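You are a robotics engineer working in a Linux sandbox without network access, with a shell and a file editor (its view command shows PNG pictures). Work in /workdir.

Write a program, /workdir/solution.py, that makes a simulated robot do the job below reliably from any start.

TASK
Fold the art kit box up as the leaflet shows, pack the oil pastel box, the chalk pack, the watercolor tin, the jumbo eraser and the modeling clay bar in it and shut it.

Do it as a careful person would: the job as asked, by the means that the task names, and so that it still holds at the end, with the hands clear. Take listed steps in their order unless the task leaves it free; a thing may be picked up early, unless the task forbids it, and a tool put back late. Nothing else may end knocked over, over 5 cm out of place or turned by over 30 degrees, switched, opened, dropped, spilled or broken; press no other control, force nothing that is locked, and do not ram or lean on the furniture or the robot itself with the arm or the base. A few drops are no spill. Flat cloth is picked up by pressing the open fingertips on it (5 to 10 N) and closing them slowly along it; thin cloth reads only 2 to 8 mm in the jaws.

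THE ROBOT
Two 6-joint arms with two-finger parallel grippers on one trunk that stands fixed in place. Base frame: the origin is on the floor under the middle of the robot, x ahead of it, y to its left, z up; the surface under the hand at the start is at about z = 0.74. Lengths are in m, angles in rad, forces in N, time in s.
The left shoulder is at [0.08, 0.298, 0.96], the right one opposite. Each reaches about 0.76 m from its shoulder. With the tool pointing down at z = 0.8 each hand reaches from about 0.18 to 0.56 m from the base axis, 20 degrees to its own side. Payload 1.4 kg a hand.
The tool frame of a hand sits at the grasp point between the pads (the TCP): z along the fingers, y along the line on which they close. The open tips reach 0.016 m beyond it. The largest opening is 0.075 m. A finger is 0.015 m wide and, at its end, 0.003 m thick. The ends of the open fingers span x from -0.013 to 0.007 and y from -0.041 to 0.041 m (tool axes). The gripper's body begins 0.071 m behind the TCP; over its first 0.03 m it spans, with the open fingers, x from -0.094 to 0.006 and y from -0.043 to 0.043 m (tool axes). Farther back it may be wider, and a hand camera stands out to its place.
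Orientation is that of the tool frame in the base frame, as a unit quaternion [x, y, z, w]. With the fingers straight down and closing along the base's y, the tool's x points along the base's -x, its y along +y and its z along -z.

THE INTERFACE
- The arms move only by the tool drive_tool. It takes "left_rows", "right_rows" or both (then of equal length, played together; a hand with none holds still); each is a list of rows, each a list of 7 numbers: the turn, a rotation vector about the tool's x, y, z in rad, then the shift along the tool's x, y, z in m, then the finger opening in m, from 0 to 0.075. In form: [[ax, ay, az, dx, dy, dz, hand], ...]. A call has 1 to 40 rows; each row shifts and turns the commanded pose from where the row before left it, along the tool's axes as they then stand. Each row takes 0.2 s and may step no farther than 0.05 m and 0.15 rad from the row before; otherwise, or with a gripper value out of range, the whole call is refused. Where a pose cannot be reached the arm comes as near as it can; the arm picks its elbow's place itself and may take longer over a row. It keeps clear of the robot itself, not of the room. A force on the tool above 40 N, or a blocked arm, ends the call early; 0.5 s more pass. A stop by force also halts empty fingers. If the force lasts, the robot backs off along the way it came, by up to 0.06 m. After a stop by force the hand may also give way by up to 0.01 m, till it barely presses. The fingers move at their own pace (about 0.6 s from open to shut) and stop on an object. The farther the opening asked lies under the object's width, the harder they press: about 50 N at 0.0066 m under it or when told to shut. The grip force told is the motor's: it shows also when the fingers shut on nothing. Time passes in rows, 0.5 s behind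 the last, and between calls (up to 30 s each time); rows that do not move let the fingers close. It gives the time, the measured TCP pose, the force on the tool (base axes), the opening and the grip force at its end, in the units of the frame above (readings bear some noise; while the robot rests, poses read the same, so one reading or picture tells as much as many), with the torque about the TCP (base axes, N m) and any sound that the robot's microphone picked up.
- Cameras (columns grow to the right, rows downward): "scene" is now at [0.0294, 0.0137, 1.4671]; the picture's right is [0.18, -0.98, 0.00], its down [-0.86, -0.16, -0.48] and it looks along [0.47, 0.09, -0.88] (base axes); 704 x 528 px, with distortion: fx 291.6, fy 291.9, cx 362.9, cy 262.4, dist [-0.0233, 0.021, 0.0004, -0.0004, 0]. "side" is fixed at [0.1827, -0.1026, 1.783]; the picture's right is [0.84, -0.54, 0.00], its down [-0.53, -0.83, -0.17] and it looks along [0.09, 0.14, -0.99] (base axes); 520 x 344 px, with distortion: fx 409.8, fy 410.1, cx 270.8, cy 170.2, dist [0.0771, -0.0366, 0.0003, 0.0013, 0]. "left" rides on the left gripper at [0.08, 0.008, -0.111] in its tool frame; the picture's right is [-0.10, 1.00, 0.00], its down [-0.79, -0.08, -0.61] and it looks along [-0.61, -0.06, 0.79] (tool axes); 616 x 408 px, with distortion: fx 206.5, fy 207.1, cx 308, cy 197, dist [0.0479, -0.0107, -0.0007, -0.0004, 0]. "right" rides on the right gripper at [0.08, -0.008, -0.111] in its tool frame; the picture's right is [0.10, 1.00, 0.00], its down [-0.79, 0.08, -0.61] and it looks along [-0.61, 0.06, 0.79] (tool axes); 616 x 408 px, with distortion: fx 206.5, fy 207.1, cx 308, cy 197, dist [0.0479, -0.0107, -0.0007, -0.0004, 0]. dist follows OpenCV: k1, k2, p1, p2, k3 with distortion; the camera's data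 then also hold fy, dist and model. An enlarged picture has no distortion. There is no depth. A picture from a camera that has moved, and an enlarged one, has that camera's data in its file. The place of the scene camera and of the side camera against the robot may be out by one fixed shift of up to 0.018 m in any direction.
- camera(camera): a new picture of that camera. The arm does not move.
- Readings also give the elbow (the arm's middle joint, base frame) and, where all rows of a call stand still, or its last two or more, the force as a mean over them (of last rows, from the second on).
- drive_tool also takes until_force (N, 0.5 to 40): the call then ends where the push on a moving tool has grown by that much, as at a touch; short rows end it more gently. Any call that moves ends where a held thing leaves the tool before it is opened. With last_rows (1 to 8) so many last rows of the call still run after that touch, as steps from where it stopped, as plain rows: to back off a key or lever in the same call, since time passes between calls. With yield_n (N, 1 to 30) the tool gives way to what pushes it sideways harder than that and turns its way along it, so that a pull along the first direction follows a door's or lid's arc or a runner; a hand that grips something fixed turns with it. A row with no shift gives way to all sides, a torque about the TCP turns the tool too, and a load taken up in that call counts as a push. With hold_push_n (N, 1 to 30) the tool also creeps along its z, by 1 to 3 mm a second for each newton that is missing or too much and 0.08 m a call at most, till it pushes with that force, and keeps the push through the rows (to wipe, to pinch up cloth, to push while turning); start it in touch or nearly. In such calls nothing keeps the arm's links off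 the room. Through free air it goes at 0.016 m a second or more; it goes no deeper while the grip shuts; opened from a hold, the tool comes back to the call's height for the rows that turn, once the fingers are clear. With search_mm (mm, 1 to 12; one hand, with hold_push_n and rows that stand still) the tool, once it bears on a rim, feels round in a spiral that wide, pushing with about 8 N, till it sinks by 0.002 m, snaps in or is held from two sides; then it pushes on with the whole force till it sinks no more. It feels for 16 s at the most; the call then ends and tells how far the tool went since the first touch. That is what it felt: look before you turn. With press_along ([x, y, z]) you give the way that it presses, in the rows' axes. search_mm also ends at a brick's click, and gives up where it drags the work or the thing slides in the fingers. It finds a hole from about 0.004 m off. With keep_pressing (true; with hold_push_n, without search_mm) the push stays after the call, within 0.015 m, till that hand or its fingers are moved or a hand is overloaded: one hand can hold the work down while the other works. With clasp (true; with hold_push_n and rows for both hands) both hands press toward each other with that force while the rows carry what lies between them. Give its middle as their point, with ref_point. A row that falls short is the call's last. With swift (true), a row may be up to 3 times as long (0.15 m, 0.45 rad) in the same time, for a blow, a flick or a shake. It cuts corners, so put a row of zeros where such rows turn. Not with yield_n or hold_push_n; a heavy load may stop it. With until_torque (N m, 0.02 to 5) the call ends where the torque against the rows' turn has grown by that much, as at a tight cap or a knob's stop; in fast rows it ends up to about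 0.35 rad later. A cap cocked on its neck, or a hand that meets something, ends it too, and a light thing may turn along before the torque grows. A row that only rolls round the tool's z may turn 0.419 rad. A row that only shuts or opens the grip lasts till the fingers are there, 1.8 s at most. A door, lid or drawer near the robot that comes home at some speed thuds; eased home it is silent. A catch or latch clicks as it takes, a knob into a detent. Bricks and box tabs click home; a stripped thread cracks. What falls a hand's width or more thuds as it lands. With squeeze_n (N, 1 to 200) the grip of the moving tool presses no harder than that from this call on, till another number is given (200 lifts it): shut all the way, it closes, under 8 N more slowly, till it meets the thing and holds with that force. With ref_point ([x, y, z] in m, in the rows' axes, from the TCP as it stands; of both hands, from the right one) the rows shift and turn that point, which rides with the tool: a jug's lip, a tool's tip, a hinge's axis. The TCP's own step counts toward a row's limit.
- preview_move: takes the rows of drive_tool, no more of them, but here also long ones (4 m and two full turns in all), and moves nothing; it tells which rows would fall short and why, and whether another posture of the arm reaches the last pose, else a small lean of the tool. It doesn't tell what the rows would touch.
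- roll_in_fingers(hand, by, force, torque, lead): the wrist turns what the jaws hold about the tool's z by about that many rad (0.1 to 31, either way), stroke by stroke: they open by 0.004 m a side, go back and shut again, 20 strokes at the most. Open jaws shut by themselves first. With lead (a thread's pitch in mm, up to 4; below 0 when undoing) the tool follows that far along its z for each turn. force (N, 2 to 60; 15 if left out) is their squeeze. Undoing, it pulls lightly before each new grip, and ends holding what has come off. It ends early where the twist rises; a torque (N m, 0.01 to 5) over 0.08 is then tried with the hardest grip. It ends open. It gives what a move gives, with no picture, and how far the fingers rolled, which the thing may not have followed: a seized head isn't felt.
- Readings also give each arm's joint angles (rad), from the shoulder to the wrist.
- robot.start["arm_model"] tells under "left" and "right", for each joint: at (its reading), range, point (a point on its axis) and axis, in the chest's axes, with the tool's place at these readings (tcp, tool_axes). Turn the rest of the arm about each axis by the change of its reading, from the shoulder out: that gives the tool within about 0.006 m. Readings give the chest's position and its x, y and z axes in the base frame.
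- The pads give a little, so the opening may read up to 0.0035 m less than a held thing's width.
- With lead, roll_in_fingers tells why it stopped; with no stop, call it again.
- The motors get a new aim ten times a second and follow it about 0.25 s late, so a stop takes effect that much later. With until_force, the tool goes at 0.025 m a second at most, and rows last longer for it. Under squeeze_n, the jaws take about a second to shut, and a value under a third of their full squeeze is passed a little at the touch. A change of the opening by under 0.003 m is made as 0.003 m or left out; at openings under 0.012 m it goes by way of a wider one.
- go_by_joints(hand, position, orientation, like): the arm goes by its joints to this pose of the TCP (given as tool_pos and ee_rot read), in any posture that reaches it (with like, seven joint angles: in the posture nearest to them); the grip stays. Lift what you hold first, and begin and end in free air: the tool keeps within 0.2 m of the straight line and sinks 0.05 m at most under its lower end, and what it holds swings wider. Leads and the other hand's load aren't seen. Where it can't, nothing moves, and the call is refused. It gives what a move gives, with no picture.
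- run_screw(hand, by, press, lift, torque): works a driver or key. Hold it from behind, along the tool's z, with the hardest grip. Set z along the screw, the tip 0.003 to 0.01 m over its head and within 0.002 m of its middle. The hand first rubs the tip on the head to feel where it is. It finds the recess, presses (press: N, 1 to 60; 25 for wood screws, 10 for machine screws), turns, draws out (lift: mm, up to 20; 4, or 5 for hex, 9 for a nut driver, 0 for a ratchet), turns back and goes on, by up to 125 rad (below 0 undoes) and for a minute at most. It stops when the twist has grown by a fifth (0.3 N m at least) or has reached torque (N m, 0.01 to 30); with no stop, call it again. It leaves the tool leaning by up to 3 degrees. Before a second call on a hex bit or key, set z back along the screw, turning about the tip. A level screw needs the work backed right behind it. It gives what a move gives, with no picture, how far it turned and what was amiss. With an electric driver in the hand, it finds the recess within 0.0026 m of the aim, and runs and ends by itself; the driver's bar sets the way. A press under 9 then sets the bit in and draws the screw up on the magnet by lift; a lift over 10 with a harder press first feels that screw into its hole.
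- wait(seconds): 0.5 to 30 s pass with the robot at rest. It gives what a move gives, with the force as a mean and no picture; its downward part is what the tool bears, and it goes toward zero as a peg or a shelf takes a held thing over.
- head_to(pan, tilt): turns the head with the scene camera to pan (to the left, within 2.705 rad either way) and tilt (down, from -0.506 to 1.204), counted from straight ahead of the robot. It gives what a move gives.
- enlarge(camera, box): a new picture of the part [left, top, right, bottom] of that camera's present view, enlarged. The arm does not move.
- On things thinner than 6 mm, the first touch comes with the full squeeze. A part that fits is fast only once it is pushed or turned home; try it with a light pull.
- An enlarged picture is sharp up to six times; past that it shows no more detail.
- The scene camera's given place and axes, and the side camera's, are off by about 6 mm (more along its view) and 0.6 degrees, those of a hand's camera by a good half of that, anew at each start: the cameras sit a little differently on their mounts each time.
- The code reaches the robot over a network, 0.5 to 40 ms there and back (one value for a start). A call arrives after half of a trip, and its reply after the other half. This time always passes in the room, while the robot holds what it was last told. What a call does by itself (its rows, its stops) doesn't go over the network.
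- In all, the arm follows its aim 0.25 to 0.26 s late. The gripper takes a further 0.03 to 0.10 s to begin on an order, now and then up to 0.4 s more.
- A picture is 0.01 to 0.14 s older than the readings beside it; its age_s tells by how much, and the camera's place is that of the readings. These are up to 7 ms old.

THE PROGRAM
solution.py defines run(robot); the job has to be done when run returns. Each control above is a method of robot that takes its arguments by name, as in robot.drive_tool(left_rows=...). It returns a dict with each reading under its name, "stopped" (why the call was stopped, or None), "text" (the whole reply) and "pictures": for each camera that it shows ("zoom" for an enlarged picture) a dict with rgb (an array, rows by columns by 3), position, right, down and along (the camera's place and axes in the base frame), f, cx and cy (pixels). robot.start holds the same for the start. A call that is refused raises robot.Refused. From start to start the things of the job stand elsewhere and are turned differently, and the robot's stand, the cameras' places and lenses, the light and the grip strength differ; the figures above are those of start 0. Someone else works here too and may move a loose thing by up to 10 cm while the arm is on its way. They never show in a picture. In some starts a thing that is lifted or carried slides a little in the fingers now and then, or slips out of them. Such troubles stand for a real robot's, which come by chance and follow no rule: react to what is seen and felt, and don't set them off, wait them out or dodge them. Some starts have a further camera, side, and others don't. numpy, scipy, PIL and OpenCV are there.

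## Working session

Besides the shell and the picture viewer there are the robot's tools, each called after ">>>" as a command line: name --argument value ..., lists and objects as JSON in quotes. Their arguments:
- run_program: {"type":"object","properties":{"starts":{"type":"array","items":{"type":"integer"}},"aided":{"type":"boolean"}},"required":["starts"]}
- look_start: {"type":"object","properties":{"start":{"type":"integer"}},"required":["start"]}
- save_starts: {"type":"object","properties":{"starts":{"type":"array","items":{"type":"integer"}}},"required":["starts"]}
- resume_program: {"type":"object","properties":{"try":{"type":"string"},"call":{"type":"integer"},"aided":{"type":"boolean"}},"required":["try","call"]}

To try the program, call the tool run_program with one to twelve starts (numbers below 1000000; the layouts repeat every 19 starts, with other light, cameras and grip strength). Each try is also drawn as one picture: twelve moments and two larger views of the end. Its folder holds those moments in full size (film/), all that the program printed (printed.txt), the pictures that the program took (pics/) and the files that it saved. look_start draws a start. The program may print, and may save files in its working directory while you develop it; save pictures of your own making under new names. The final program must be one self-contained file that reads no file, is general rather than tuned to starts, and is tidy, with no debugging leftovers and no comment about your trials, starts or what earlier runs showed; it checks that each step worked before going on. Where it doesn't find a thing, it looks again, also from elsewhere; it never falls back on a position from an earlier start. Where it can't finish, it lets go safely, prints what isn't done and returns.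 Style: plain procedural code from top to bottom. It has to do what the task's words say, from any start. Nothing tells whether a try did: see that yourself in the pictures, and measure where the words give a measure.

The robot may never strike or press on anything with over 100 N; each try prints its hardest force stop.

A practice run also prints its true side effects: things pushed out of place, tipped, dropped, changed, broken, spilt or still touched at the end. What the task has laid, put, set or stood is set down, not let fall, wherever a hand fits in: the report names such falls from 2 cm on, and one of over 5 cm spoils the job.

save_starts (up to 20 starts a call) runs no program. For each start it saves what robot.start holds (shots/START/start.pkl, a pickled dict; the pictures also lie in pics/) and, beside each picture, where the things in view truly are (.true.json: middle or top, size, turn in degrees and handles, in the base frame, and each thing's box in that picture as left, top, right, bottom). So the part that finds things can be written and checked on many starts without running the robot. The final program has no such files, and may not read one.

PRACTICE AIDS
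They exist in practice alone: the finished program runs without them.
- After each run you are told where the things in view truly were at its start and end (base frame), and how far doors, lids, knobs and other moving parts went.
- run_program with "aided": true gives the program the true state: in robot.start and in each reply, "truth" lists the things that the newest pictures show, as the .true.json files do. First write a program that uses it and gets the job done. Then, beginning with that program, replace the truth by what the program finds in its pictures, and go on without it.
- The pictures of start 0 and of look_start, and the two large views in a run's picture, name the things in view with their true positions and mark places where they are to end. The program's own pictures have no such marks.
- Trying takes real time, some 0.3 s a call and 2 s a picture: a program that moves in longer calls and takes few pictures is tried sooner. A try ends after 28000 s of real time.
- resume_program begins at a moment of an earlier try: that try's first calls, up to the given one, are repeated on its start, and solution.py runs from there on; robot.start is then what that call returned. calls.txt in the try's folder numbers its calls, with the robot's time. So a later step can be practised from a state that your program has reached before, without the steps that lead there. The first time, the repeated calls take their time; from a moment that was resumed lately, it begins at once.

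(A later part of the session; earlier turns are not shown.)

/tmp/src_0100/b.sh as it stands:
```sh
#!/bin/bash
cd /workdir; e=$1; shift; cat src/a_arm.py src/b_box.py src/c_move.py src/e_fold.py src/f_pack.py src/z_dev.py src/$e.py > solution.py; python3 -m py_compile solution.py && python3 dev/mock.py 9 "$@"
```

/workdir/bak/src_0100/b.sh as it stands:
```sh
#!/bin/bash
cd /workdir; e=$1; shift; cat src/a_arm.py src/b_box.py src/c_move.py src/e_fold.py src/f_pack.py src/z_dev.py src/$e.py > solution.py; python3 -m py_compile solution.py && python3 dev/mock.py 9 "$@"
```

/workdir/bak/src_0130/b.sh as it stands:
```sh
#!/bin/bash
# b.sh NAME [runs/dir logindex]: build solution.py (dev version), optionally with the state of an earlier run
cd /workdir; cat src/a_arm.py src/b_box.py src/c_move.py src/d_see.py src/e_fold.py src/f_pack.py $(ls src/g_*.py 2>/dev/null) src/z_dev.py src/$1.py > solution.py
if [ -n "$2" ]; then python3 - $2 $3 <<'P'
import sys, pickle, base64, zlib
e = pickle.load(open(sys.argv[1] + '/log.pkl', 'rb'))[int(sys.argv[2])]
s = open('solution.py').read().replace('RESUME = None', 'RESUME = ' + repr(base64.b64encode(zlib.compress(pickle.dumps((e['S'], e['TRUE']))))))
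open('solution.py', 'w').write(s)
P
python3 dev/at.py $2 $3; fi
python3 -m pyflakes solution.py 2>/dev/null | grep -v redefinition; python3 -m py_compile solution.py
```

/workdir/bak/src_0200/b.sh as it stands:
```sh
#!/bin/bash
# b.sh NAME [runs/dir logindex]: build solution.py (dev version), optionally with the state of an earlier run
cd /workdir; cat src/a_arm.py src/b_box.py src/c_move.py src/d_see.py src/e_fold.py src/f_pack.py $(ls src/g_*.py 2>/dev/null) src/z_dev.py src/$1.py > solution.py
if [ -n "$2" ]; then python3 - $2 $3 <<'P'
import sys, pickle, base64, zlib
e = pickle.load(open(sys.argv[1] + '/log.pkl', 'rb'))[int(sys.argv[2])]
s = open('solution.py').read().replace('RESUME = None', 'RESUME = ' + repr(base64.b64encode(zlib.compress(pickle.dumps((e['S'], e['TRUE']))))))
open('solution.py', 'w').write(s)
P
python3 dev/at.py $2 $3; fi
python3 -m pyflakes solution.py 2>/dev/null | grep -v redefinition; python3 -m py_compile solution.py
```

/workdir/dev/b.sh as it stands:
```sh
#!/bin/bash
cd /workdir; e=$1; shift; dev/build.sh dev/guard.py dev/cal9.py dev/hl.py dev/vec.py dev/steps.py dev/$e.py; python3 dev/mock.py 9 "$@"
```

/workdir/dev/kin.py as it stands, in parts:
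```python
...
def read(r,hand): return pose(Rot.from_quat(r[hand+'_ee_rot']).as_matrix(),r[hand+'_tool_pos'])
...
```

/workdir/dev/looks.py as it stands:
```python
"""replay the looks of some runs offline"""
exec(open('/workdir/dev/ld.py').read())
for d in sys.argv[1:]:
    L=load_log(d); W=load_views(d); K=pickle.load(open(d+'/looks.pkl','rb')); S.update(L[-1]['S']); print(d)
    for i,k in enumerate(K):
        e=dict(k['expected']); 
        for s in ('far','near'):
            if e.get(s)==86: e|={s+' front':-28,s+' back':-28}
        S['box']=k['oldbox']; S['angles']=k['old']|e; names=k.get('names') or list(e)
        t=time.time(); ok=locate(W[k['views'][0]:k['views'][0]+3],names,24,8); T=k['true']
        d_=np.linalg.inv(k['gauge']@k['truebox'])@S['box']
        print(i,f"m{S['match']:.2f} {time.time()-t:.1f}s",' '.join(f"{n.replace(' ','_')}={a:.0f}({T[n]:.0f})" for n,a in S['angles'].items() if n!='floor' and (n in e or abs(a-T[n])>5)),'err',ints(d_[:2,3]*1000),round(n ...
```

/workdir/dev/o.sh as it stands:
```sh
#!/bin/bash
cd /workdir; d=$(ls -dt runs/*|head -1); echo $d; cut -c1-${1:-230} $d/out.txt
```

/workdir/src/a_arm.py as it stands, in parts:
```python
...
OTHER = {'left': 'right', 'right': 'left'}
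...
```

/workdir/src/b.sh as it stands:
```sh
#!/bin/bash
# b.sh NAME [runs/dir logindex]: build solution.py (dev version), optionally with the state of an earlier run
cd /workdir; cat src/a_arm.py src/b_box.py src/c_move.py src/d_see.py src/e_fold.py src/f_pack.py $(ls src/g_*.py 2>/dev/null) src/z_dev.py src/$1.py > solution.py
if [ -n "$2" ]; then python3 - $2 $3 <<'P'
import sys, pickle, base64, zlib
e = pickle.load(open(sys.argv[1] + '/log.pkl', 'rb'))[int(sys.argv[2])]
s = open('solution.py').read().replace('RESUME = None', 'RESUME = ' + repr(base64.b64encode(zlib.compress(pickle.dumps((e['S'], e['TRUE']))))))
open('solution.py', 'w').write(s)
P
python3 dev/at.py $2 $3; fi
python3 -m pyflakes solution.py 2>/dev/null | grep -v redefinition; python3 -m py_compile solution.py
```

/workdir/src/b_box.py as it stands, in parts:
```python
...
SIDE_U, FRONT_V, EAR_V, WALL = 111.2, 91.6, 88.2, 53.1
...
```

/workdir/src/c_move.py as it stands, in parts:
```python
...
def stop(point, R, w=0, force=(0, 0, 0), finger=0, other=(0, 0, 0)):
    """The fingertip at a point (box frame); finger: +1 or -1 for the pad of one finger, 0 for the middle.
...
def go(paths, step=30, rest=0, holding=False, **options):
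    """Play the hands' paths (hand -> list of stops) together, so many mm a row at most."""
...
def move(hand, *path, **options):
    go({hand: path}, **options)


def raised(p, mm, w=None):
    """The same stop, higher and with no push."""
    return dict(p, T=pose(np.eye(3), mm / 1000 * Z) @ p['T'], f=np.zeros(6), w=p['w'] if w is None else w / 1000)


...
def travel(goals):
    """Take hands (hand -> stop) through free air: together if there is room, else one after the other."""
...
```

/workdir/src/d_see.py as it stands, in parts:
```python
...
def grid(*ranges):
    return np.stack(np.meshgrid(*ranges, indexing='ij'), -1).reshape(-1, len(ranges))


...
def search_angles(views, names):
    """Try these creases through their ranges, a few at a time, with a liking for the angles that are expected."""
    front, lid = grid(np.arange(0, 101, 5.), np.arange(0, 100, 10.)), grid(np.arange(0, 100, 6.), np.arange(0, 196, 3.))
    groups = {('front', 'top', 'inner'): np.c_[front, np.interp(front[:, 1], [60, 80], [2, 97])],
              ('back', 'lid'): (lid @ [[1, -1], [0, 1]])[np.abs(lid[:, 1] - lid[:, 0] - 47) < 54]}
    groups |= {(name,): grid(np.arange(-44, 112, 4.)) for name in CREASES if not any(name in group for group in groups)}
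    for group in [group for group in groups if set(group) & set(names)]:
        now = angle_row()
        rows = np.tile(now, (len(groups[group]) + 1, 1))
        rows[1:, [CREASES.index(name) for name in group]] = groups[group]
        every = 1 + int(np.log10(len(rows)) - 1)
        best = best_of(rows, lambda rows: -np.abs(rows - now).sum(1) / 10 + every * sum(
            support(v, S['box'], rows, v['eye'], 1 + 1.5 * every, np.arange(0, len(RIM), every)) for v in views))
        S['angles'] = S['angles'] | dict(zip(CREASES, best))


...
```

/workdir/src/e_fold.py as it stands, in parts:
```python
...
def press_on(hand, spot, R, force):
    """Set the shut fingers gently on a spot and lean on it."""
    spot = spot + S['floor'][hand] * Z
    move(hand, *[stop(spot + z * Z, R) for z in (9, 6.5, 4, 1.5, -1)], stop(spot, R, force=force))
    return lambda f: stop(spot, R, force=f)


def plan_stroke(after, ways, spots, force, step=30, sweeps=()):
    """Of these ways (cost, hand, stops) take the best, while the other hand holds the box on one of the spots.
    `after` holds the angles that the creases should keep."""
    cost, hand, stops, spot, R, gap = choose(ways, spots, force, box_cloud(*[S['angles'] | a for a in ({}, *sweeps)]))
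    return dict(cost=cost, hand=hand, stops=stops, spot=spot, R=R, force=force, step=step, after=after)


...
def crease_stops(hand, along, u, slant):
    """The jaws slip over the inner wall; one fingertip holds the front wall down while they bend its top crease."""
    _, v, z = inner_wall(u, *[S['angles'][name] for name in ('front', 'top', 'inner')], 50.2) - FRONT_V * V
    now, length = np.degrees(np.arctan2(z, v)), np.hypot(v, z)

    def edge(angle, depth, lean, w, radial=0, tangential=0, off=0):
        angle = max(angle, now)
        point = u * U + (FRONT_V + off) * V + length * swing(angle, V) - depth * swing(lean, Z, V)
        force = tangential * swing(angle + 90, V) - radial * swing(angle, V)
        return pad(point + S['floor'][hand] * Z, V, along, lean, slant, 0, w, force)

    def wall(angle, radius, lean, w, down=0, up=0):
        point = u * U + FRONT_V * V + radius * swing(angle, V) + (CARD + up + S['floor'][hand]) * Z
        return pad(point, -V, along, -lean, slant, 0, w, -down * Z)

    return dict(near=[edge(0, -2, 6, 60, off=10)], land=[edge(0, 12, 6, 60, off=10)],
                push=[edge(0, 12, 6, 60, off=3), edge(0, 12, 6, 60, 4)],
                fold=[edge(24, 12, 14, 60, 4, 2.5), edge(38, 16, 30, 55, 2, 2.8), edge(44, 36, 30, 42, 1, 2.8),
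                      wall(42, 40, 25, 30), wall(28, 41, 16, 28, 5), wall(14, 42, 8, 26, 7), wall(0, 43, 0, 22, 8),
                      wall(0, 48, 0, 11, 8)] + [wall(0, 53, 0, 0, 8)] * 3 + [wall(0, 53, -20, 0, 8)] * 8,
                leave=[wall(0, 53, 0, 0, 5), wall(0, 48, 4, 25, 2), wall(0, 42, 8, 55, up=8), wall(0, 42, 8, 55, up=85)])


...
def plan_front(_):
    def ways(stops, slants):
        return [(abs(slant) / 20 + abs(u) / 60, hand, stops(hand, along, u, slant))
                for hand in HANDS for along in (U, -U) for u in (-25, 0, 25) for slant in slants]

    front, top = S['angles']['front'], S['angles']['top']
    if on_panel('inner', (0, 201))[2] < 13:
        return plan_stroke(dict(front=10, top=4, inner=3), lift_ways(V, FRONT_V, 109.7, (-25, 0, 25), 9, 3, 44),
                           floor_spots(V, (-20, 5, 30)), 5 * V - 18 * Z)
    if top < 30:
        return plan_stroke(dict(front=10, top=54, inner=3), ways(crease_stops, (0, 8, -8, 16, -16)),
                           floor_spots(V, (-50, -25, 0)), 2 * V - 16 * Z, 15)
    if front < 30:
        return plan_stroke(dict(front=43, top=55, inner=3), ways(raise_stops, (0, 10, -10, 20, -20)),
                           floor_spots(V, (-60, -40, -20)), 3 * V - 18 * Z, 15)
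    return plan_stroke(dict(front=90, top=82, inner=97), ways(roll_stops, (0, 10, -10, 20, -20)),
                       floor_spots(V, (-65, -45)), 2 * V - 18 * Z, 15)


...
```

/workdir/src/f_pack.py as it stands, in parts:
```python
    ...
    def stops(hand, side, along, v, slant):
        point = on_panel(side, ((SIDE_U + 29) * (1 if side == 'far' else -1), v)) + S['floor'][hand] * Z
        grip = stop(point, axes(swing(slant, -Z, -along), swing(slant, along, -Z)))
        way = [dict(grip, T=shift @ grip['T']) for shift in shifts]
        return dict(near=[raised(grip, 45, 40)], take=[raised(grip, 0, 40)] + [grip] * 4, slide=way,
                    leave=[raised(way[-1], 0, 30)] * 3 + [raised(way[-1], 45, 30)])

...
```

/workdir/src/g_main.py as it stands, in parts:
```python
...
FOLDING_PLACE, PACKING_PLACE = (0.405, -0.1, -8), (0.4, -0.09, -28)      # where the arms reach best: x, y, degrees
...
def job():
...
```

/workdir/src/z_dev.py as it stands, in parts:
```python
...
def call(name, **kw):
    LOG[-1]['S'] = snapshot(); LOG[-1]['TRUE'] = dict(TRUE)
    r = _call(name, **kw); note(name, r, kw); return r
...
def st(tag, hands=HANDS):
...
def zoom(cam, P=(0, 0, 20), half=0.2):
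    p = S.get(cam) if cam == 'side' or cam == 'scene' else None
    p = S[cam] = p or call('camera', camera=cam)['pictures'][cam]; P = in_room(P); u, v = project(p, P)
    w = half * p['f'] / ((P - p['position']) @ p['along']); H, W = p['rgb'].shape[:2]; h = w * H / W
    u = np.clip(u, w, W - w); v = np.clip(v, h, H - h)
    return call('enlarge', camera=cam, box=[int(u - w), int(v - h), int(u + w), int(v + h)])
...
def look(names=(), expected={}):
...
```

```bash
cd /workdir/src; cat > x9.py <<'P'
def main():
    plan = plan_front('inner'); hand = plan['hand']; holder = OTHER[hand]; stops = plan['stops']; force = plan['force']
    travel({hand: stops['near'][0], holder: stop(plan['spot'] + 12 * Z, plan['R'])})
    hold = press_on(holder, plan['spot'], plan['R'], force * Z)
    move(hand, *stops['land'], step=3)
    go({hand: stops['push'], holder: [hold(force * Z), hold(force)]}, 15); st('push')
    last = None
    for p in stops['fold']:
        if p is last: continue
        last = p
        move(hand, p, step=15); st('f', [hand])
    zoom('right', (0, 145, 20), 0.08)
    move(hand, *stops['leave']); st('off')
P
cd /workdir; src/b.sh x9 runs/084_start9 16
```

```text
log 16 enlarge None -> call ['271', '379.0', 's', 'enlarge']
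```

>>> resume_program --try "084_start9" --call 271 --aided true

```text
start 9: the program ran to its end; ended at 406 s after 36 calls; force stops 0; side effects: art box is still touched; picture: runs/085_start9/film.png
truly, at the start (base frame, m): art kit box middle [0.394, -0.123, 0.741], turned 172.0 degrees; oil pastel box middle [0.494, 0.243, 0.754], turned -76.0 degrees; art kit box inside top [0.394, -0.125, 0.743], turned 172.0 degrees; chalk pack middle [0.416, 0.239, 0.755], turned -80.0 degrees; watercolor tin middle [0.347, 0.213, 0.753], turned -76.0 degrees; jumbo eraser middle [0.281, 0.212, 0.754], turned -80.0 degrees; modeling clay bar middle [0.227, 0.188, 0.755], turned -76.0 degrees; art kit box right side middle [0.257, -0.105, 0.741], turned to 0.0 degrees (shut 90.0, open 0.0); art kit box right front ear middle [0.273, 0.012, 0.741], turned to -0.0 degrees (shut 90.0, open 0.0); art kit box front wall middle [0.41, -0.006, 0.741], turned to -0.0 degrees (shut 90.0, open 0.0); art kit box wall top middle [0.414, 0.024, 0.741], turned to -0.0 degrees (shut 90.0, open 0.0); supplies mat middle [0.366, 0.223, 0.742], turned -78.0 degrees; art kit box right back ear middle [0.242, -0.221, 0.741], turned to 0.0 degrees (shut 90.0, open 0.0); art kit box inner wall middle [0.418, 0.053, 0.741], turned to -0.0 degrees (shut 90.0, open 0.0); art kit box back wall middle [0.378, -0.24, 0.741], turned to -0.0 degrees (shut 90.0, open 0.0); art kit box left front ear middle [0.546, -0.025, 0.741], turned to -0.0 degrees (shut 90.0, open 0.0)
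truly, at the end (base frame, m): art kit box middle [0.394, -0.124, 0.741], turned 173.0 degrees; oil pastel box middle [0.494, 0.243, 0.754], turned -76.0 degrees; art kit box inside top [0.394, -0.125, 0.743], turned 173.0 degrees; chalk pack middle [0.416, 0.239, 0.755], turned -80.0 degrees; watercolor tin middle [0.347, 0.213, 0.753], turned -76.0 degrees; jumbo eraser middle [0.281, 0.212, 0.754], turned -80.0 degrees; modeling clay bar middle [0.227, 0.188, 0.755], turned -76.0 degrees; art kit box inner wall middle [0.415, 0.041, 0.771], turned to 45.5 degrees (shut 90.0, open 0.0); art kit box wall top middle [0.413, 0.023, 0.749], turned to 2.3 degrees (shut 90.0, open 0.0); art kit box back wall middle [0.379, -0.241, 0.741], turned to 0.1 degrees (shut 90.0, open 0.0); art kit box front wall middle [0.409, -0.007, 0.745], turned to 7.5 degrees (shut 90.0, open 0.0); art kit box left back ear middle [0.469, -0.226, 0.772], turned to 82.6 degrees (shut 90.0, open 0.0); art kit box right back ear middle [0.296, -0.203, 0.772], turned to 84.2 degrees (shut 90.0, open 0.0); art kit box left side middle [0.509, -0.138, 0.768], turned to 80.5 degrees (shut 90.0, open 0.0); art kit box right side middle [0.279, -0.109, 0.768], turned to 80.6 degrees (shut 90.0, open 0.0); art kit box right front ear middle [0.319, -0.02, 0.772], turned to 80.3 degrees (shut 90.0, open 0.0)
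truly, parts that move: art kit box right side turns from 90 (shut) to 0 (open) degrees: 0 at the start, 0 to 80.6 on the way, 80.6 at the end; art kit box right front ear turns from 90 (shut) to 0 (open) degrees: -0 at the start, -0 to 80.4 on the way, 80.3 at the end; art kit box front wall turns from 90 (shut) to 0 (open) degrees: -0 at the start, -0.1 to 47 on the way, 7.5 at the end; art kit box wall top turns from 90 (shut) to 0 (open) degrees: -0 at the start, -0.4 to 16.6 on the way, 2.3 at the end; art kit box right back ear turns from 90 (shut) to 0 (open) degrees: 0 at the start, 0 to 84.2 on the way, 84.2 at the end; art kit box inner wall turns from 90 (shut) to 0 (open) degrees: -0 at the start, -0.3 to 90.3 on the way, 45.5 at the end; art kit box back wall turns from 90 (shut) to 0 (open) degrees: -0 at the start, -0.1 to 0.1 on the way, 0.1 at the end; art kit box left front ear turns from 90 (shut) to 0 (open) degrees: -0 at the start, -0 to 81.7 on the way, 81.6 at the end
```

```bash
cd /workdir; dev/o.sh
```

```text
runs/085_start9
4 push |l [-2 192 26] e[-2 -1 -0] F[0 -4 -2] w60 |r [1 -24 3] e[1 1 1] F[-0 2 -16] w0 |box [-1 -4 1] -7 0 
5 f |l [-1 187 38] e[-1 -2 4] F[1 -5 -1] w60 |box [-1 -4 1] -7 0 front=25
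6 f |l [0 164 58] e[0 -6 4] F[0 -2 1] w55 |box [-1 -4 1] -7 0 front=38 top=5 inner=4
7 f |l [0 160 59] e[0 7 14] F[1 -7 -6] w42 |box [-1 -4 1] -7 0 top=7 inner=7
8 f |l [-0 146 27] e[-0 24 -3] F[1 -6 -4] w30 |box [-1 -5 1] -7 0 front=23 top=4 inner=5
9 f |l [-0 148 18] e[-0 20 -5] F[0 -3 -8] w28 |box [-1 -5 1] -7 0 front=12 top=14 inner=17
   ! 10 ['stopped in row 2 (left hand): the held thing left the tool; the commanded pose is now the measured one']
11 f |l [1 149 6] e[1 16 -8] F[-0 -2 -7] w26 |box [-1 -5 1] -7 0 front=-0 top=12 inner=40
12 f |l [1 149 6] e[1 14 3] F[0 -2 -10] w22 |box [-1 -5 1] -7 0 top=10 inner=54
   ! 13 ['stopped in row 1 (left hand): the held thing left the tool; the commanded pose is now the measured one']
14 f |l [1 146 2] e[1 6 -1] F[0 -1 -9] w11 |box [-1 -5 1] -7 0 top=8 inner=71
15 f |l [1 148 2] e[1 3 -1] F[0 -0 -8] w3 |box [-1 -5 1] -7 0 top=10 inner=79
16 f |l [1 148 4] e[1 3 1] F[-0 -0 -7] w3 |box [-1 -5 1] -7 0 top=17 inner=90
19 off |l [-2 135 82] e[-2 2 -6] F[-0 1 2] w55 |r [0 -24 3] e[0 1 1] F[-0 2 -14] w0 |box [-1 -5 1] -7 0 front=8 top=2 inner=46
end t 406.5
box 0.394 -0.124 -7 far=80 near=81 far_front=82 near_front=80 far_back=83 near_back=84 front=8 top=2 inner=46 {'kit': '[394 -124]', 'pastel': '[494 243]', 'chalk': '[416 239]', 'watercolor': '[347 213]', 'jumbo': '[281 212]', 'cla
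```

```bash
cd /workdir/src; python3 - <<'P'
s=open('e_fold.py').read()
a=s.index("                fold=[edge(24, 12, 14"); b=s.index("                leave=[wall(0, 53, 0, 0, 5)")
s=s[:a]+'''                fold=[edge(24, 12, 14, 60, 4, 2.5), edge(45, 14, 14, 60, 2, 2.7), edge(62, 14, 10, 56, 1, 2.7)]
                + [edge(80, 14, 6, 50, 0.5, 2.7)] * 8 + [edge(55, 18, 20, 50, 0, 1), edge(29, 22, 38, 50)]
                + [wall(53, 42, 38, 42), wall(37, 42, 37, 34, 1), wall(27, 42, 28, 30, 4), wall(14, 42, 13, 26, 7),
                   wall(0, 43, 0, 22, 10), wall(0, 48, 0, 11, 10)] + [wall(0, 53, 0, 0, 9)] * 3 + [wall(0, 53, -22, 0, 9)] * 8,
'''+s[b:]
s=s.replace('''        angle = max(angle, now)
        point = u * U + (FRONT_V + off)''','''        point = u * U + (FRONT_V + off)''')
s=s.replace('''near=[edge(0, -2, 6, 60, off=10)], land=[edge(0, 12, 6, 60, off=10)],
                push=[edge(0, 12, 6, 60, off=3), edge(0, 12, 6, 60, 4)],
                fold=[edge(24, 12, 14, 60, 4, 2.5), edge(45,''','''near=[edge(now, -2, 6, 60, off=10)], land=[edge(now, 12, 6, 60, off=10)],
                push=[edge(now, 12, 6, 60, off=3), edge(now, 12, 6, 60, 3)],
                fold=[edge(now + 12, 12, 14, 60, 4, 2.5), edge(now / 2 + 38, 14, 14, 60, 2, 2.7), edge(XX,''').replace("edge(XX, 14, 14, 60, 2, 2.7), ","")
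open('e_fold.py','w').write(s)
P
sed -n '/^def crease_stops/,/^def raise_stops/p' e_fold.py
cat >> x9.py <<'P'
    move(holder, hold(0 * Z), raised(hold(0 * Z), 10))
    look(list(plan['after']), plan['after'])
    fold({'inner': 80}, plan_front, FOLDING_PLACE)
CRUTCH = 12
P
sed -i "/zoom('right'/d" x9.py; cd /workdir; src/b.sh x9 runs/084_start9 16
```

```text
def crease_stops(hand, along, u, slant):
    """The jaws slip over the inner wall; one fingertip holds the front wall down while they bend its top crease."""
    _, v, z = inner_wall(u, *[S['angles'][name] for name in ('front', 'top', 'inner')], 50.2) - FRONT_V * V
    now, length = np.degrees(np.arctan2(z, v)), np.hypot(v, z)

    def edge(angle, depth, lean, w, radial=0, tangential=0, off=0):
        point = u * U + (FRONT_V + off) * V + length * swing(angle, V) - depth * swing(lean, Z, V)
        force = tangential * swing(angle + 90, V) - radial * swing(angle, V)
        return pad(point + S['floor'][hand] * Z, V, along, lean, slant, 0, w, force)

    def wall(angle, radius, lean, w, down=0, up=0):
        point = u * U + FRONT_V * V + radius * swing(angle, V) + (CARD + up + S['floor'][hand]) * Z
        return pad(point, -V, along, -lean, slant, 0, w, -down * Z)

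    return dict(near=[edge(now, -2, 6, 60, off=10)], land=[edge(now, 12, 6, 60, off=10)],
                push=[edge(now, 12, 6, 60, off=3), edge(now, 12, 6, 60, 3)],
                fold=[edge(now + 12, 12, 14, 60, 4, 2.5), edge(now / 2 + 38, 14, 14, 60, 2, 2.7), edge(62, 14, 10, 56, 1, 2.7)]
                + [edge(80, 14, 6, 50, 0.5, 2.7)] * 8 + [edge(55, 18, 20, 50, 0, 1), edge(29, 22, 38, 50)]
                + [wall(53, 42, 38, 42), wall(37, 42, 37, 34, 1), wall(27, 42, 28, 30, 4), wall(14, 42, 13, 26, 7),
                   wall(0, 43, 0, 22, 10), wall(0, 48, 0, 11, 10)] + [wall(0, 53, 0, 0, 9)] * 3 + [wall(0, 53, -22, 0, 9)] * 8,
                leave=[wall(0, 53, 0, 0, 5), wall(0, 48, 4, 25, 2), wall(0, 42, 8, 55, up=8), wall(0, 42, 8, 55, up=85)])


def raise_stops(hand, along, u, slant):
log 16 enlarge None -> call ['271', '379.0', 's', 'enlarge']
```

>>> resume_program --try "084_start9" --call 271 --aided true

```text
start 9: the program ran to its end; ended at 505 s after 118 calls; force stops 0; side effects: none; picture: runs/086_start9/film.png
truly, at the start (base frame, m): art kit box middle [0.394, -0.123, 0.741], turned 172.0 degrees; oil pastel box middle [0.494, 0.243, 0.754], turned -76.0 degrees; art kit box inside top [0.394, -0.125, 0.743], turned 172.0 degrees; chalk pack middle [0.416, 0.239, 0.755], turned -80.0 degrees; watercolor tin middle [0.347, 0.213, 0.753], turned -76.0 degrees; jumbo eraser middle [0.281, 0.212, 0.754], turned -80.0 degrees; modeling clay bar middle [0.227, 0.188, 0.755], turned -76.0 degrees; art kit box right side middle [0.257, -0.105, 0.741], turned to 0.0 degrees (shut 90.0, open 0.0); art kit box right front ear middle [0.273, 0.012, 0.741], turned to -0.0 degrees (shut 90.0, open 0.0); art kit box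 front wall middle [0.41, -0.006, 0.741], turned to -0.0 degrees (shut 90.0, open 0.0); art kit box wall top middle [0.414, 0.024, 0.741], turned to -0.0 degrees (shut 90.0, open 0.0); supplies mat middle [0.366, 0.223, 0.742], turned -78.0 degrees; art kit box right back ear middle [0.242, -0.221, 0.741], turned to 0.0 degrees (shut 90.0, open 0.0); art kit box inner wall middle [0.418, 0.053, 0.741], turned to -0.0 degrees (shut 90.0, open 0.0); art kit box back wall middle [0.378, -0.24, 0.741], turned to -0.0 degrees (shut 90.0, open 0.0); art kit box left front ear middle [0.546, -0.025, 0.741], turned to -0.0 degrees (shut 90.0, open 0.0)
truly, at the end (base frame, m): art kit box middle [0.398, -0.122, 0.741], turned 173.0 degrees; oil pastel box middle [0.494, 0.243, 0.754], turned -76.0 degrees; art kit box inside top [0.398, -0.124, 0.743], turned 173.0 degrees; chalk pack middle [0.416, 0.239, 0.755], turned -80.0 degrees; watercolor tin middle [0.347, 0.213, 0.753], turned -76.0 degrees; jumbo eraser middle [0.281, 0.212, 0.754], turned -80.0 degrees; modeling clay bar middle [0.227, 0.188, 0.755], turned -76.0 degrees; art kit box lid flap middle [0.354, -0.459, 0.741], turned to 0.0 degrees (shut 90.0, open 0.0); supplies mat middle [0.366, 0.223, 0.742], turned -78.0 degrees; art kit box lid middle [0.368, -0.352, 0.742], turned to -0.1 degrees (shut 90.0, open 0.0); art kit box right lid wing middle [0.241, -0.339, 0.742], turned to 0.0 degrees (shut 90.0, open 0.0); art kit box left lid wing middle [0.494, -0.372, 0.742], turned to 0.2 degrees (shut 90.0, open 0.0); art kit box back wall middle [0.383, -0.24, 0.742], turned to 0.0 degrees (shut 90.0, open 0.0); art kit box right back ear middle [0.305, -0.202, 0.768], turned to 84.1 degrees (shut 90.0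, open 0.0); art kit box left back ear middle [0.468, -0.226, 0.768], turned to 79.0 degrees (shut 90.0, open 0.0); art kit box wall top middle [0.409, -0.035, 0.795], turned to 81.0 degrees (shut 90.0, open 0.0)
truly, parts that move: art kit box right side turns from 90 (shut) to 0 (open) degrees: 0 at the start, 0 to 91.5 on the way, 90.4 at the end; art kit box right front ear turns from 90 (shut) to 0 (open) degrees: -0 at the start, -0 to 105.6 on the way, 89.6 at the end; art kit box front wall turns from 90 (shut) to 0 (open) degrees: -0 at the start, -0.1 to 90.5 on the way, 89.5 at the end; art kit box wall top turns from 90 (shut) to 0 (open) degrees: -0 at the start, -0 to 101.7 on the way, 81 at the end; art kit box right back ear turns from 90 (shut) to 0 (open) degrees: 0 at the start, 0 to 84.2 on the way, 84.1 at the end; art kit box inner wall turns from 90 (shut) to 0 (open) degrees: -0 at the start, -0 to 111.2 on the way, 98.1 at the end; art kit box back wall turns from 90 (shut) to 0 (open) degrees: -0 at the start, -0 to 0.5 on the way, 0 at the end; art kit box left front ear turns from 90 (shut) to 0 (open) degrees: -0 at the start, -0 to 105.8 on the way, 90 at the end
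```

```bash
cd /workdir; dev/o.sh | head -60
```

```text
runs/086_start9
4 push |l [-2 192 26] e[-2 -1 -1] F[0 -2 -0] w60 |r [0 -22 6] e[0 3 3] F[0 2 -16] w0 |box [-1 -4 1] -7 0 
5 f |l [-2 179 52] e[-2 -3 4] F[1 -5 -2] w60 |box [-1 -4 1] -7 0 front=32 top=4 inner=3
6 f |l [-2 160 72] e[-2 -1 3] F[0 -3 -1] w60 |box [-1 -4 1] -7 0 front=44 top=7 inner=6
7 f |l [-2 136 87] e[-2 -5 3] F[0 -2 0] w57 |box [-1 -4 1] -7 0 near_front=82 front=58
8 f |l [-1 105 96] e[-1 -5 1] F[-0 -2 1] w50 |box [-1 -4 1] -7 0 far=79 far_front=86 near_front=86 front=76 top=8
9 f |l [0 150 74] e[0 1 1] F[0 -1 -0] w50 |box [-1 -4 1] -7 0 far_front=82 near_front=80 front=53 top=4 inner=3
10 f |l [-0 178 38] e[-0 4 2] F[0 -2 -1] w50 |box [-1 -4 1] -7 0 front=29 top=1 inner=1
11 f |l [1 118 37] e[1 1 0] F[0 -1 0] w42 |box [-1 -4 1] -7 0 front=32
12 f |l [-0 128 24] e[-0 2 -4] F[-0 -0 -0] w34 |box [-1 -4 1] -7 0 
13 f |l [-1 129 21] e[-1 -0 -1] F[1 -1 -5] w29 |box [-1 -4 1] -7 0 front=25 top=8 inner=7
   ! 14 ['stopped in row 3 (left hand): the held thing left the tool; the commanded pose is now the measured one']
15 f |l [-1 132 14] e[-1 -1 1] F[0 -0 -8] w26 |box [-1 -5 1] -8 0 front=16 top=30 inner=13
16 f |l [-1 135 1] e[-1 0 -2] F[0 0 -9] w23 |box [-1 -5 1] -8 0 front=-0 top=60 inner=14
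17 f |l [-0 137 2] e[-0 -3 -2] F[0 0 -10] w12 |box [-1 -5 1] -8 0 top=70
18 f |l [-0 141 2] e[-0 -3 -1] F[0 0 -10] w2 |box [-1 -5 1] -8 0 top=84 inner=7
19 f |l [1 142 4] e[1 -3 0] F[-0 1 -12] w2 |box [-1 -5 1] -8 0 front=1 top=102 inner=9
20 off |l [-3 136 80] e[-3 2 -8] F[-0 0 3] w55 |r [0 -21 5] e[0 4 3] F[0 2 -16] w0 |box [-1 -5 1] -8 0 near=79 front=11 top=51 inner=1
look 0 @25 m0.96 0.394 -0.121 -7 front=10(11) top=55(51) inner=-2(1) | err [-0 -1] -0.1
== 414.5 inner {'front': 43, 'top': 55, 'inner': 3}
plan 0.71 left [0 143 48] [[-1.0, -0.0, 0.0], [0.0, -0.09, -1.0]] [  0. -40.   3.] [[-0.77, 0.63, 0.09], [0.0, 0.14, -0.99]]
28 push |l [-0 164 -1] e[-0 -2 -5] F[-0 -2 0] w75 |r [3 -42 3] e[3 -2 1] F[-1 3 -16] w0 |box [1 -3 1] -8 0 
29 fold |l [3 92 38] e[3 -8 1] F[-1 -6 1] w75 |r [3 -42 3] e[3 -2 1] F[-1 3 -16] w0 |box [1 -3 1] -8 0 far_front=96 near_front=96 front=88 top=48
31 off |l [-1 150 94] e[-1 -0 -6] F[-0 -1 -0] w75 |r [0 -42 7] e[0 -2 -5] F[-0 -0 3] w0 |box [1 -3 1] -8 0 far_front=82 near_front=80 front=42
look 1 @35 m0.93 0.395 -0.121 -7 front=40(42) top=54(48) inner=-4(1) | err [1 -1] -0.1
== 439.9 inner {'front': 90, 'top': 82, 'inner': 97}
plan 1.84 left [-7 163 78] [[-0.94, -0.0, -0.34], [0.22, -0.77, -0.6]] [  0. -45.   3.] [[-0.96, -0.21, -0.17], [0.0, 0.64, -0.77]]
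38 push |l [-2 168 27] e[-2 4 -7] F[-0 0 2] w54 |r [2 -42 5] e[2 3 3] F[-1 1 -18] w0 |box [-1 -1 1] -8 0 far_back=79 front=44
39 fold |l [-13 69 53] e[-13 -25 28] F[5 1 -18] w7 |r [2 -42 5] e[2 3 3] F[-1 1 -18] w0 |box [-1 -1 1] -8 0 near=92 far_front=106 near_front=106 front=90 top=84 inner=20
40 seat |l [-13 68 53] e[-13 -29 27] F[5 2 -21] w13 |r [2 -42 5] e[2 3 3] F[-1 1 -18] w0 |box [-1 -1 1] -8 0 near=89 far_front=104 near_front=92 front=88 top=86
41 seat |l [-13 68 52] e[-13 -32 26] F[5 3 -21] w16 |r [2 -42 5] e[2 3 3] F[-1 1 -18] w0 |box [-1 -1 1] -8 0 far_front=103 inner=22
42 seat |l [-13 69 51] e[-13 -34 24] F[5 3 -23] w19 |r [2 -42 5] e[2 3 3] F[-1 1 -18] w0 |box [-1 -1 1] -8 0 far_front=101 top=84 inner=27
43 seat |l [-13 70 51] e[-13 -35 23] F[5 4 -24] w22 |r [2 -42 5] e[2 3 3] F[-1 1 -18] w0 |box [-1 -1 1] -8 0 far_front=100 inner=28
44 seat |l [-12 71 50] e[-12 -35 23] F[5 4 -18] w25 |r [2 -42 5] e[2 3 3] F[-1 1 -18] w0 |box [-1 -1 1] -8 0 far_front=98 near_front=90 top=85
46 off |l [-3 103 108] e[-3 -2 -9] F[0 -0 0] w35 |r [-3 -43 10] e[-3 2 -3] F[-0 -1 0] w0 |box [-1 -1 1] -8 0 far=83 near=85 near_front=83 front=49 top=52 inner=14
look 2 @50 m0.90 0.395 -0.119 -7 front=50(49) top=61(52) inner=3(14) far_front=85(98) near=76(85) | err [1 -1] -0.2 CRUTCH
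== 470.4 inner {'front': 90, 'top': 82, 'inner': 97}
plan 1.56 left [-7 163 78] [[-0.94, -0.0, -0.34], [0.22, -0.77, -0.6]] [  0. -45.   3.] [[-0.79, 0.56, 0.25], [0.0, 0.41, -0.91]]
53 push |l [-2 167 27] e[-2 3 -6] F[-0 1 3] w54 |r [4 -45 5] e[4 0 3] F[-1 2 -17] w0 |box [4 -4 1] -8 0 far=86
54 fold |l [-15 93 7] e[-15 -1 -18] F[1 0 -1] w14 |r [5 -45 5] e[5 -0 3] F[-1 2 -17] w0 |box [4 -4 1] -8 0 near=90 far_front=90 near_front=90 front=90 top=69 inner=111
   ! 55 ['heard: click, click']
55 seat |l [-16 96 9] e[-16 -1 -16] F[1 -0 -4] w18 |r [5 -45 5] e[5 -0 3] F[-1 2 -17] w0 |box [4 -4 2] -8 0 top=80 inner=100
56 seat |l [-16 98 9] e[-16 -2 -17] F[2 -1 -5] w22 |r [5 -45 5] e[5 -0 3] F[-1 2 -17] w0 |box [4 -4 1] -8 0 
57 seat |l [-17 100 11] e[-17 -3 -16] F[3 -1 -8] w25 |r [5 -45 5] e[5 -0 3] F[-1 2 -17] w0 |box [4 -5 1] -7 0 
58 seat |l [-17 103 13] e[-17 -2 -15] F[3 -1 -9] w25 |r [5 -45 5] e[5 -0 3] F[-1 2 -17] w0 |box [4 -5 1] -7 0 
59 seat |l [-17 105 16] e[-17 -1 -12] F[2 -1 -8] w28 |r [5 -45 5] e[5 -0 3] F[-1 2 -17] w0 |box [4 -5 1] -7 0 
61 off |l [-1 109 110] e[-1 4 -7] F[-1 -1 1] w34 |r [0 -46 6] e[0 -1 -6] F[-1 -1 2] w0 |box [4 -4 1] -7 0 far=90 front=90 inner=98
look 3 @65 m0.85 0.398 -0.118 -7 front=89(90) top=30(81) inner=1(98) far=85(90) far_front=98(90) near=76(90) near_front=81(90) | err [0 -0] -0.8 CRUTCH
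end t 504.7
box 0.398 -0.122 -7 far=90 near=90 far_front=90 near_front=90 far_back=79 near_back=84 front=90 top=81 inner=98 {'kit': '[398 -122]', 'pastel': '[494 243]', 'chalk': '[416 239]', 'watercolor': '[347 213]', 'jumbo': '[281 212]', 'c
```

```bash
cd /workdir/src; python3 - <<'P'
s=open('d_see.py').read()
s=s.replace('''    front, lid = grid(np.arange(0, 101, 5.), np.arange(0, 100, 10.)), grid(np.arange(0, 100, 6.), np.arange(0, 196, 3.))
    groups = {('front', 'top', 'inner'): np.c_[front, np.interp(front[:, 1], [60, 80], [2, 97])],''','''    lid = grid(np.arange(0, 100, 6.), np.arange(0, 196, 3.))
    groups = {('front', 'top', 'inner'): np.r_[grid(np.arange(0, 71, 5.), np.arange(0, 91, 10.), [2]), [[90, 82, 97]]],''')
open('d_see.py','w').write(s)
s=open('e_fold.py').read()
s=s.replace("plan_stroke(dict(front=90, top=82, inner=97), ways(roll_stops,","plan_stroke(dict.fromkeys(('far', 'near', 'far front', 'near front', 'front'), 90) | dict(top=82, inner=97),\n                       ways(roll_stops,")
open('e_fold.py','w').write(s)
P
cat > x8.py <<'P'
CRUTCH = 12
def main():
    job()
    call('wait', seconds=30); look(('back',))
P
cd /workdir; sed -i "s/names=k.get('names') or list(e)/names=k.get('names') or list(e)\n        if e.get('inner')==97: e|=dict.fromkeys(('far','near','far front','near front'),90); S['angles']|=e; names=list(e)/" dev/looks.py; python3 dev/looks.py runs/086_start9;  src/b.sh x8 runs/086_start9 65
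```

```text
runs/086_start9
0 m0.96 0.7s front=10(11) top=55(51) inner=-2(1) err [-0 -1] -0.1
1 m0.93 0.7s front=40(42) top=54(48) inner=-4(1) err [1 -1] -0.1
2 m0.93 1.3s front=49(49) top=66(52) inner=-1(14) far=83(83) far_front=82(98) near=82(85) near_front=90(83) err [1 -1] -0.3
3 m0.96 1.2s front=89(90) top=84(81) inner=98(98) far=90(90) far_front=104(90) near=92(90) near_front=89(90) err [0 -1] -0.9
log 65 enlarge None -> call ['389', '504.8', 's', 'enlarge']
```

>>> resume_program --try "086_start9" --call 389 --aided true

```text
start 9: the program ran to its end; ended at 731 s after 157 calls; force stops 0; side effects: none; picture: runs/087_start9/film.png
truly, at the start (base frame, m): art kit box middle [0.394, -0.123, 0.741], turned 172.0 degrees; oil pastel box middle [0.494, 0.243, 0.754], turned -76.0 degrees; art kit box inside top [0.394, -0.125, 0.743], turned 172.0 degrees; chalk pack middle [0.416, 0.239, 0.755], turned -80.0 degrees; watercolor tin middle [0.347, 0.213, 0.753], turned -76.0 degrees; jumbo eraser middle [0.281, 0.212, 0.754], turned -80.0 degrees; modeling clay bar middle [0.227, 0.188, 0.755], turned -76.0 degrees; art kit box right side middle [0.257, -0.105, 0.741], turned to 0.0 degrees (shut 90.0, open 0.0); art kit box right front ear middle [0.273, 0.012, 0.741], turned to -0.0 degrees (shut 90.0, open 0.0); art kit box front wall middle [0.41, -0.006, 0.741], turned to -0.0 degrees (shut 90.0, open 0.0); art kit box wall top middle [0.414, 0.024, 0.741], turned to -0.0 degrees (shut 90.0, open 0.0); supplies mat middle [0.366, 0.223, 0.742], turned -78.0 degrees; art kit box right back ear middle [0.242, -0.221, 0.741], turned to 0.0 degrees (shut 90.0, open 0.0); art kit box inner wall middle [0.418, 0.053, 0.741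], turned to -0.0 degrees (shut 90.0, open 0.0); art kit box back wall middle [0.378, -0.24, 0.741], turned to -0.0 degrees (shut 90.0, open 0.0); art kit box left front ear middle [0.546, -0.025, 0.741], turned to -0.0 degrees (shut 90.0, open 0.0)
truly, at the end (base frame, m): art kit box middle [0.397, -0.124, 0.741], turned 173.0 degrees; oil pastel box middle [0.494, 0.243, 0.754], turned -76.0 degrees; art kit box inside top [0.397, -0.126, 0.743], turned 173.0 degrees; chalk pack middle [0.416, 0.239, 0.755], turned -80.0 degrees; watercolor tin middle [0.347, 0.213, 0.753], turned -76.0 degrees; jumbo eraser middle [0.281, 0.212, 0.754], turned -80.0 degrees; modeling clay bar middle [0.227, 0.188, 0.755], turned -76.0 degrees; art kit box lid flap middle [0.356, -0.438, 0.834], turned to 1.3 degrees (shut 90.0, open 0.0); art kit box lid middle [0.369, -0.343, 0.783], turned to 28.2 degrees (shut 90.0, open 0.0); supplies mat middle [0.366, 0.223, 0.742], turned -78.0 degrees; art kit box right lid wing middle [0.242, -0.33, 0.784], turned to 0.0 degrees (shut 90.0, open 0.0); art kit box left lid wing middle [0.495, -0.363, 0.784], turned to 0.2 degrees (shut 90.0, open 0.0); art kit box back wall middle [0.382, -0.241, 0.742], turned to 0.0 degrees (shut 90.0, open 0.0); art kit box right back ear middle [0.304, -0.204, 0.768], turned to 84.0 degrees (shut 90.0, open 0.0); art kit box left back ear middle [0.468, -0.228, 0.768], turned to 79.5 degrees (shut 90.0, open 0.0); art kit box wall top middle [0.409, -0.036, 0.795], turned to 81.1 degrees (shut 90.0, open 0.0)
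truly, parts that move: art kit box right side turns from 90 (shut) to 0 (open) degrees: 0 at the start, 0 to 91.5 on the way, 90.2 at the end; art kit box right front ear turns from 90 (shut) to 0 (open) degrees: -0 at the start, -0 to 105.6 on the way, 89.6 at the end; art kit box front wall turns from 90 (shut) to 0 (open) degrees: -0 at the start, -0.1 to 90.5 on the way, 89.5 at the end; art kit box wall top turns from 90 (shut) to 0 (open) degrees: -0 at the start, -0 to 101.7 on the way, 81.1 at the end; art kit box right back ear turns from 90 (shut) to 0 (open) degrees: 0 at the start, 0 to 84.2 on the way, 84 at the end; art kit box inner wall turns from 90 (shut) to 0 (open) degrees: -0 at the start, -0 to 111.2 on the way, 98 at the end; art kit box back wall turns from 90 (shut) to 0 (open) degrees: -0 at the start, -0 to 11.2 on the way, 0 at the end; art kit box left front ear turns from 90 (shut) to 0 (open) degrees: -0 at the start, -0 to 105.8 on the way, 89.6 at the end
```

```bash
cd /workdir; dev/o.sh 200 | grep -v "^plan" | head -130
```

```text
runs/087_start9
== 504.8 back {'back': 4, 'lid': 5}
4 feel |r [5 -371 2] e[5 -1 2] F[-1 0 -6] w75 |box [0 -4 1] -7 0 
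5 push |l [-4 -23 4] e[-4 -3 1] F[0 -2 -17] w0 |r [6 -363 1] e[6 -2 1] F[-1 6 -0] w75 |box [0 -4 1] -7 0 
6 fold |l [-5 -23 4] e[-5 -3 1] F[0 -2 -17] w0 |r [6 -306 157] e[6 4 -4] F[-2 5 3] w75 |box [0 -4 1] -7 0 back=11 flap=3
8 off |l [-4 -19 7] e[-4 1 -6] F[-0 -0 1] w0 |r [1 -358 80] e[1 1 -5] F[-1 0 4] w75 |box [0 -4 1] -7 0 back=-0 flap=1
look 0 @12 m0.92 0.398 -0.118 -7 back=1(-0) lid=4(4) far_front=98(90) near_front=81(90) | err [0 -0] -0.9
== 529.4 back {'back': 26, 'lid': 27}
15 push |l [-8 37 2] e[-8 2 -1] F[0 -1 -14] w0 |r [5 -352 7] e[5 -4 -4] F[-1 0 1] w75 |box [0 -4 1] -7 0 lid=5
16 fold |l [-8 37 2] e[-8 2 -1] F[0 -1 -14] w0 |box [0 -4 1] -7 0 far=89
18 off |l [-6 37 5] e[-6 2 -8] F[0 -0 4] w0 |box [0 -4 1] -7 0 
look 1 @22 m0.95 0.398 -0.118 -7 back=0(0) lid=20(20) far_front=98(90) near_front=82(90) | err [0 -0] -0.8
== 556.0 back {'back': 26, 'lid': 27}
25 push |l [-36 -23 5] e[-6 -3 1] F[1 -0 -15] w0 |r [4 -336 51] e[4 -1 -2] F[-1 -0 1] w75 |box [1 -6 1] -7 0 lid=21
26 fold |l [-36 -22 5] e[-6 -2 2] F[1 -0 -15] w0 |box [1 -6 1] -7 0 
28 off |l [-39 -19 4] e[-9 1 -9] F[1 1 1] w0 |box [-1 -5 1] -7 0 
look 2 @32 m0.94 0.397 -0.119 -6 back=0(0) lid=22(22) far_front=98(90) near_front=82(90) | err [0 0] -0.7
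== 581.0 back {'back': 26, 'lid': 27}
35 push |l [-6 34 2] e[-6 -1 -1] F[0 -1 -13] w0 |r [-36 -333 55] e[4 -1 -4] F[-1 -1 3] w75 |box [0 -4 1] -7 0 lid=22
36 fold |l [-7 34 2] e[-7 -1 -1] F[0 -0 -12] w0 |box [0 -4 1] -7 0 
38 off |l [-11 37 2] e[-11 2 -11] F[1 1 5] w0 |box [0 -4 1] -7 0 
look 3 @42 m0.95 0.397 -0.119 -6 back=0(0) lid=23(23) far_front=98(90) near_front=82(90) | err [0 0] -0.7
== 606.3 back {'back': 26, 'lid': 27}
45 push |l [-4 36 2] e[-4 1 -1] F[0 -1 -14] w0 |r [-34 -332 60] e[6 -1 -3] F[-1 -1 2] w75 |box [0 -4 1] -7 0 lid=23
46 fold |l [-4 37 2] e[-4 2 -1] F[0 -1 -14] w0 |box [0 -4 1] -7 0 
48 off |l [-7 40 2] e[-7 5 -11] F[0 1 5] w0 |box [0 -4 1] -7 0 
look 4 @52 m0.94 0.397 -0.119 -6 back=0(0) lid=25(24) far_front=98(90) near_front=82(90) | err [-0 0] -0.7
== 631.4 back {'back': 26, 'lid': 27}
55 push |l [-2 36 2] e[-2 1 -1] F[0 -1 -13] w0 |r [-36 -329 65] e[4 0 -3] F[-1 -1 3] w75 |box [0 -4 1] -7 0 lid=24
56 fold |l [-2 36 2] e[-2 1 -1] F[0 -1 -13] w0 |box [0 -4 1] -7 0 
58 off |l [-4 38 6] e[-4 3 -7] F[0 0 3] w0 |box [0 -4 1] -7 0 
look 5 @62 m0.94 0.398 -0.119 -6 back=0(0) lid=25(25) far_front=98(90) near_front=82(90) | err [0 0] -0.7
== 656.1 back {'back': 26, 'lid': 27}
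65 push |l [-5 38 2] e[-5 3 -1] F[0 -1 -14] w0 |r [-35 -330 64] e[5 -1 -5] F[-1 -1 3] w75 |box [-0 -4 1] -7 0 
66 fold |l [-5 38 2] e[-5 3 -1] F[0 -1 -14] w0 |box [-0 -4 1] -7 0 
68 off |l [-4 39 5] e[-4 4 -8] F[0 -0 3] w0 |box [-0 -4 1] -7 0 
look 6 @72 m0.95 0.397 -0.119 -6 back=0(0) lid=26(26) far_front=98(90) near_front=82(90) | err [0 0] -0.7
== 681.2 back {'back': 26, 'lid': 27}
75 push |l [-5 35 2] e[-5 -0 -1] F[0 -1 -13] w0 |r [-36 -327 69] e[4 -0 -3] F[-1 -1 3] w75 |box [0 -4 1] -7 0 lid=26
76 fold |l [-5 35 2] e[-5 -0 -1] F[0 -1 -13] w0 |box [0 -4 1] -7 0 
78 off |l [-8 38 2] e[-8 3 -11] F[0 1 5] w0 |box [0 -4 1] -7 0 
look 7 @82 m0.95 0.397 -0.119 -6 back=0(0) lid=27(27) far_front=98(90) near_front=82(90) | err [-0 -0] -0.7
== 706.4 back {'back': 26, 'lid': 27}
85 push |l [-10 37 2] e[-10 2 -2] F[1 -1 -14] w0 |r [-36 -327 72] e[4 -2 -3] F[-1 -0 2] w75 |box [0 -5 1] -7 0 
86 fold |l [-10 37 2] e[-10 2 -1] F[1 -1 -14] w0 |box [0 -5 1] -7 0 
88 off |l [-10 38 2] e[-10 3 -11] F[0 1 5] w0 |box [0 -5 1] -7 0 
look 8 @92 m0.95 0.397 -0.119 -7 back=-0(0) lid=29(28) far_front=98(90) near_front=82(90) | err [0 1] -0.8
TROUBLE 92 could not fold: back
end t 731.3
box 0.397 -0.124 -7 far=89 near=90 far_front=90 near_front=90 far_back=80 near_back=84 front=90 top=81 inner=98 lid=28 flap=1 {'kit': '[397 -124]', 'pastel': '[494 243]', 'chalk': '[416 239]', 'waterc
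```

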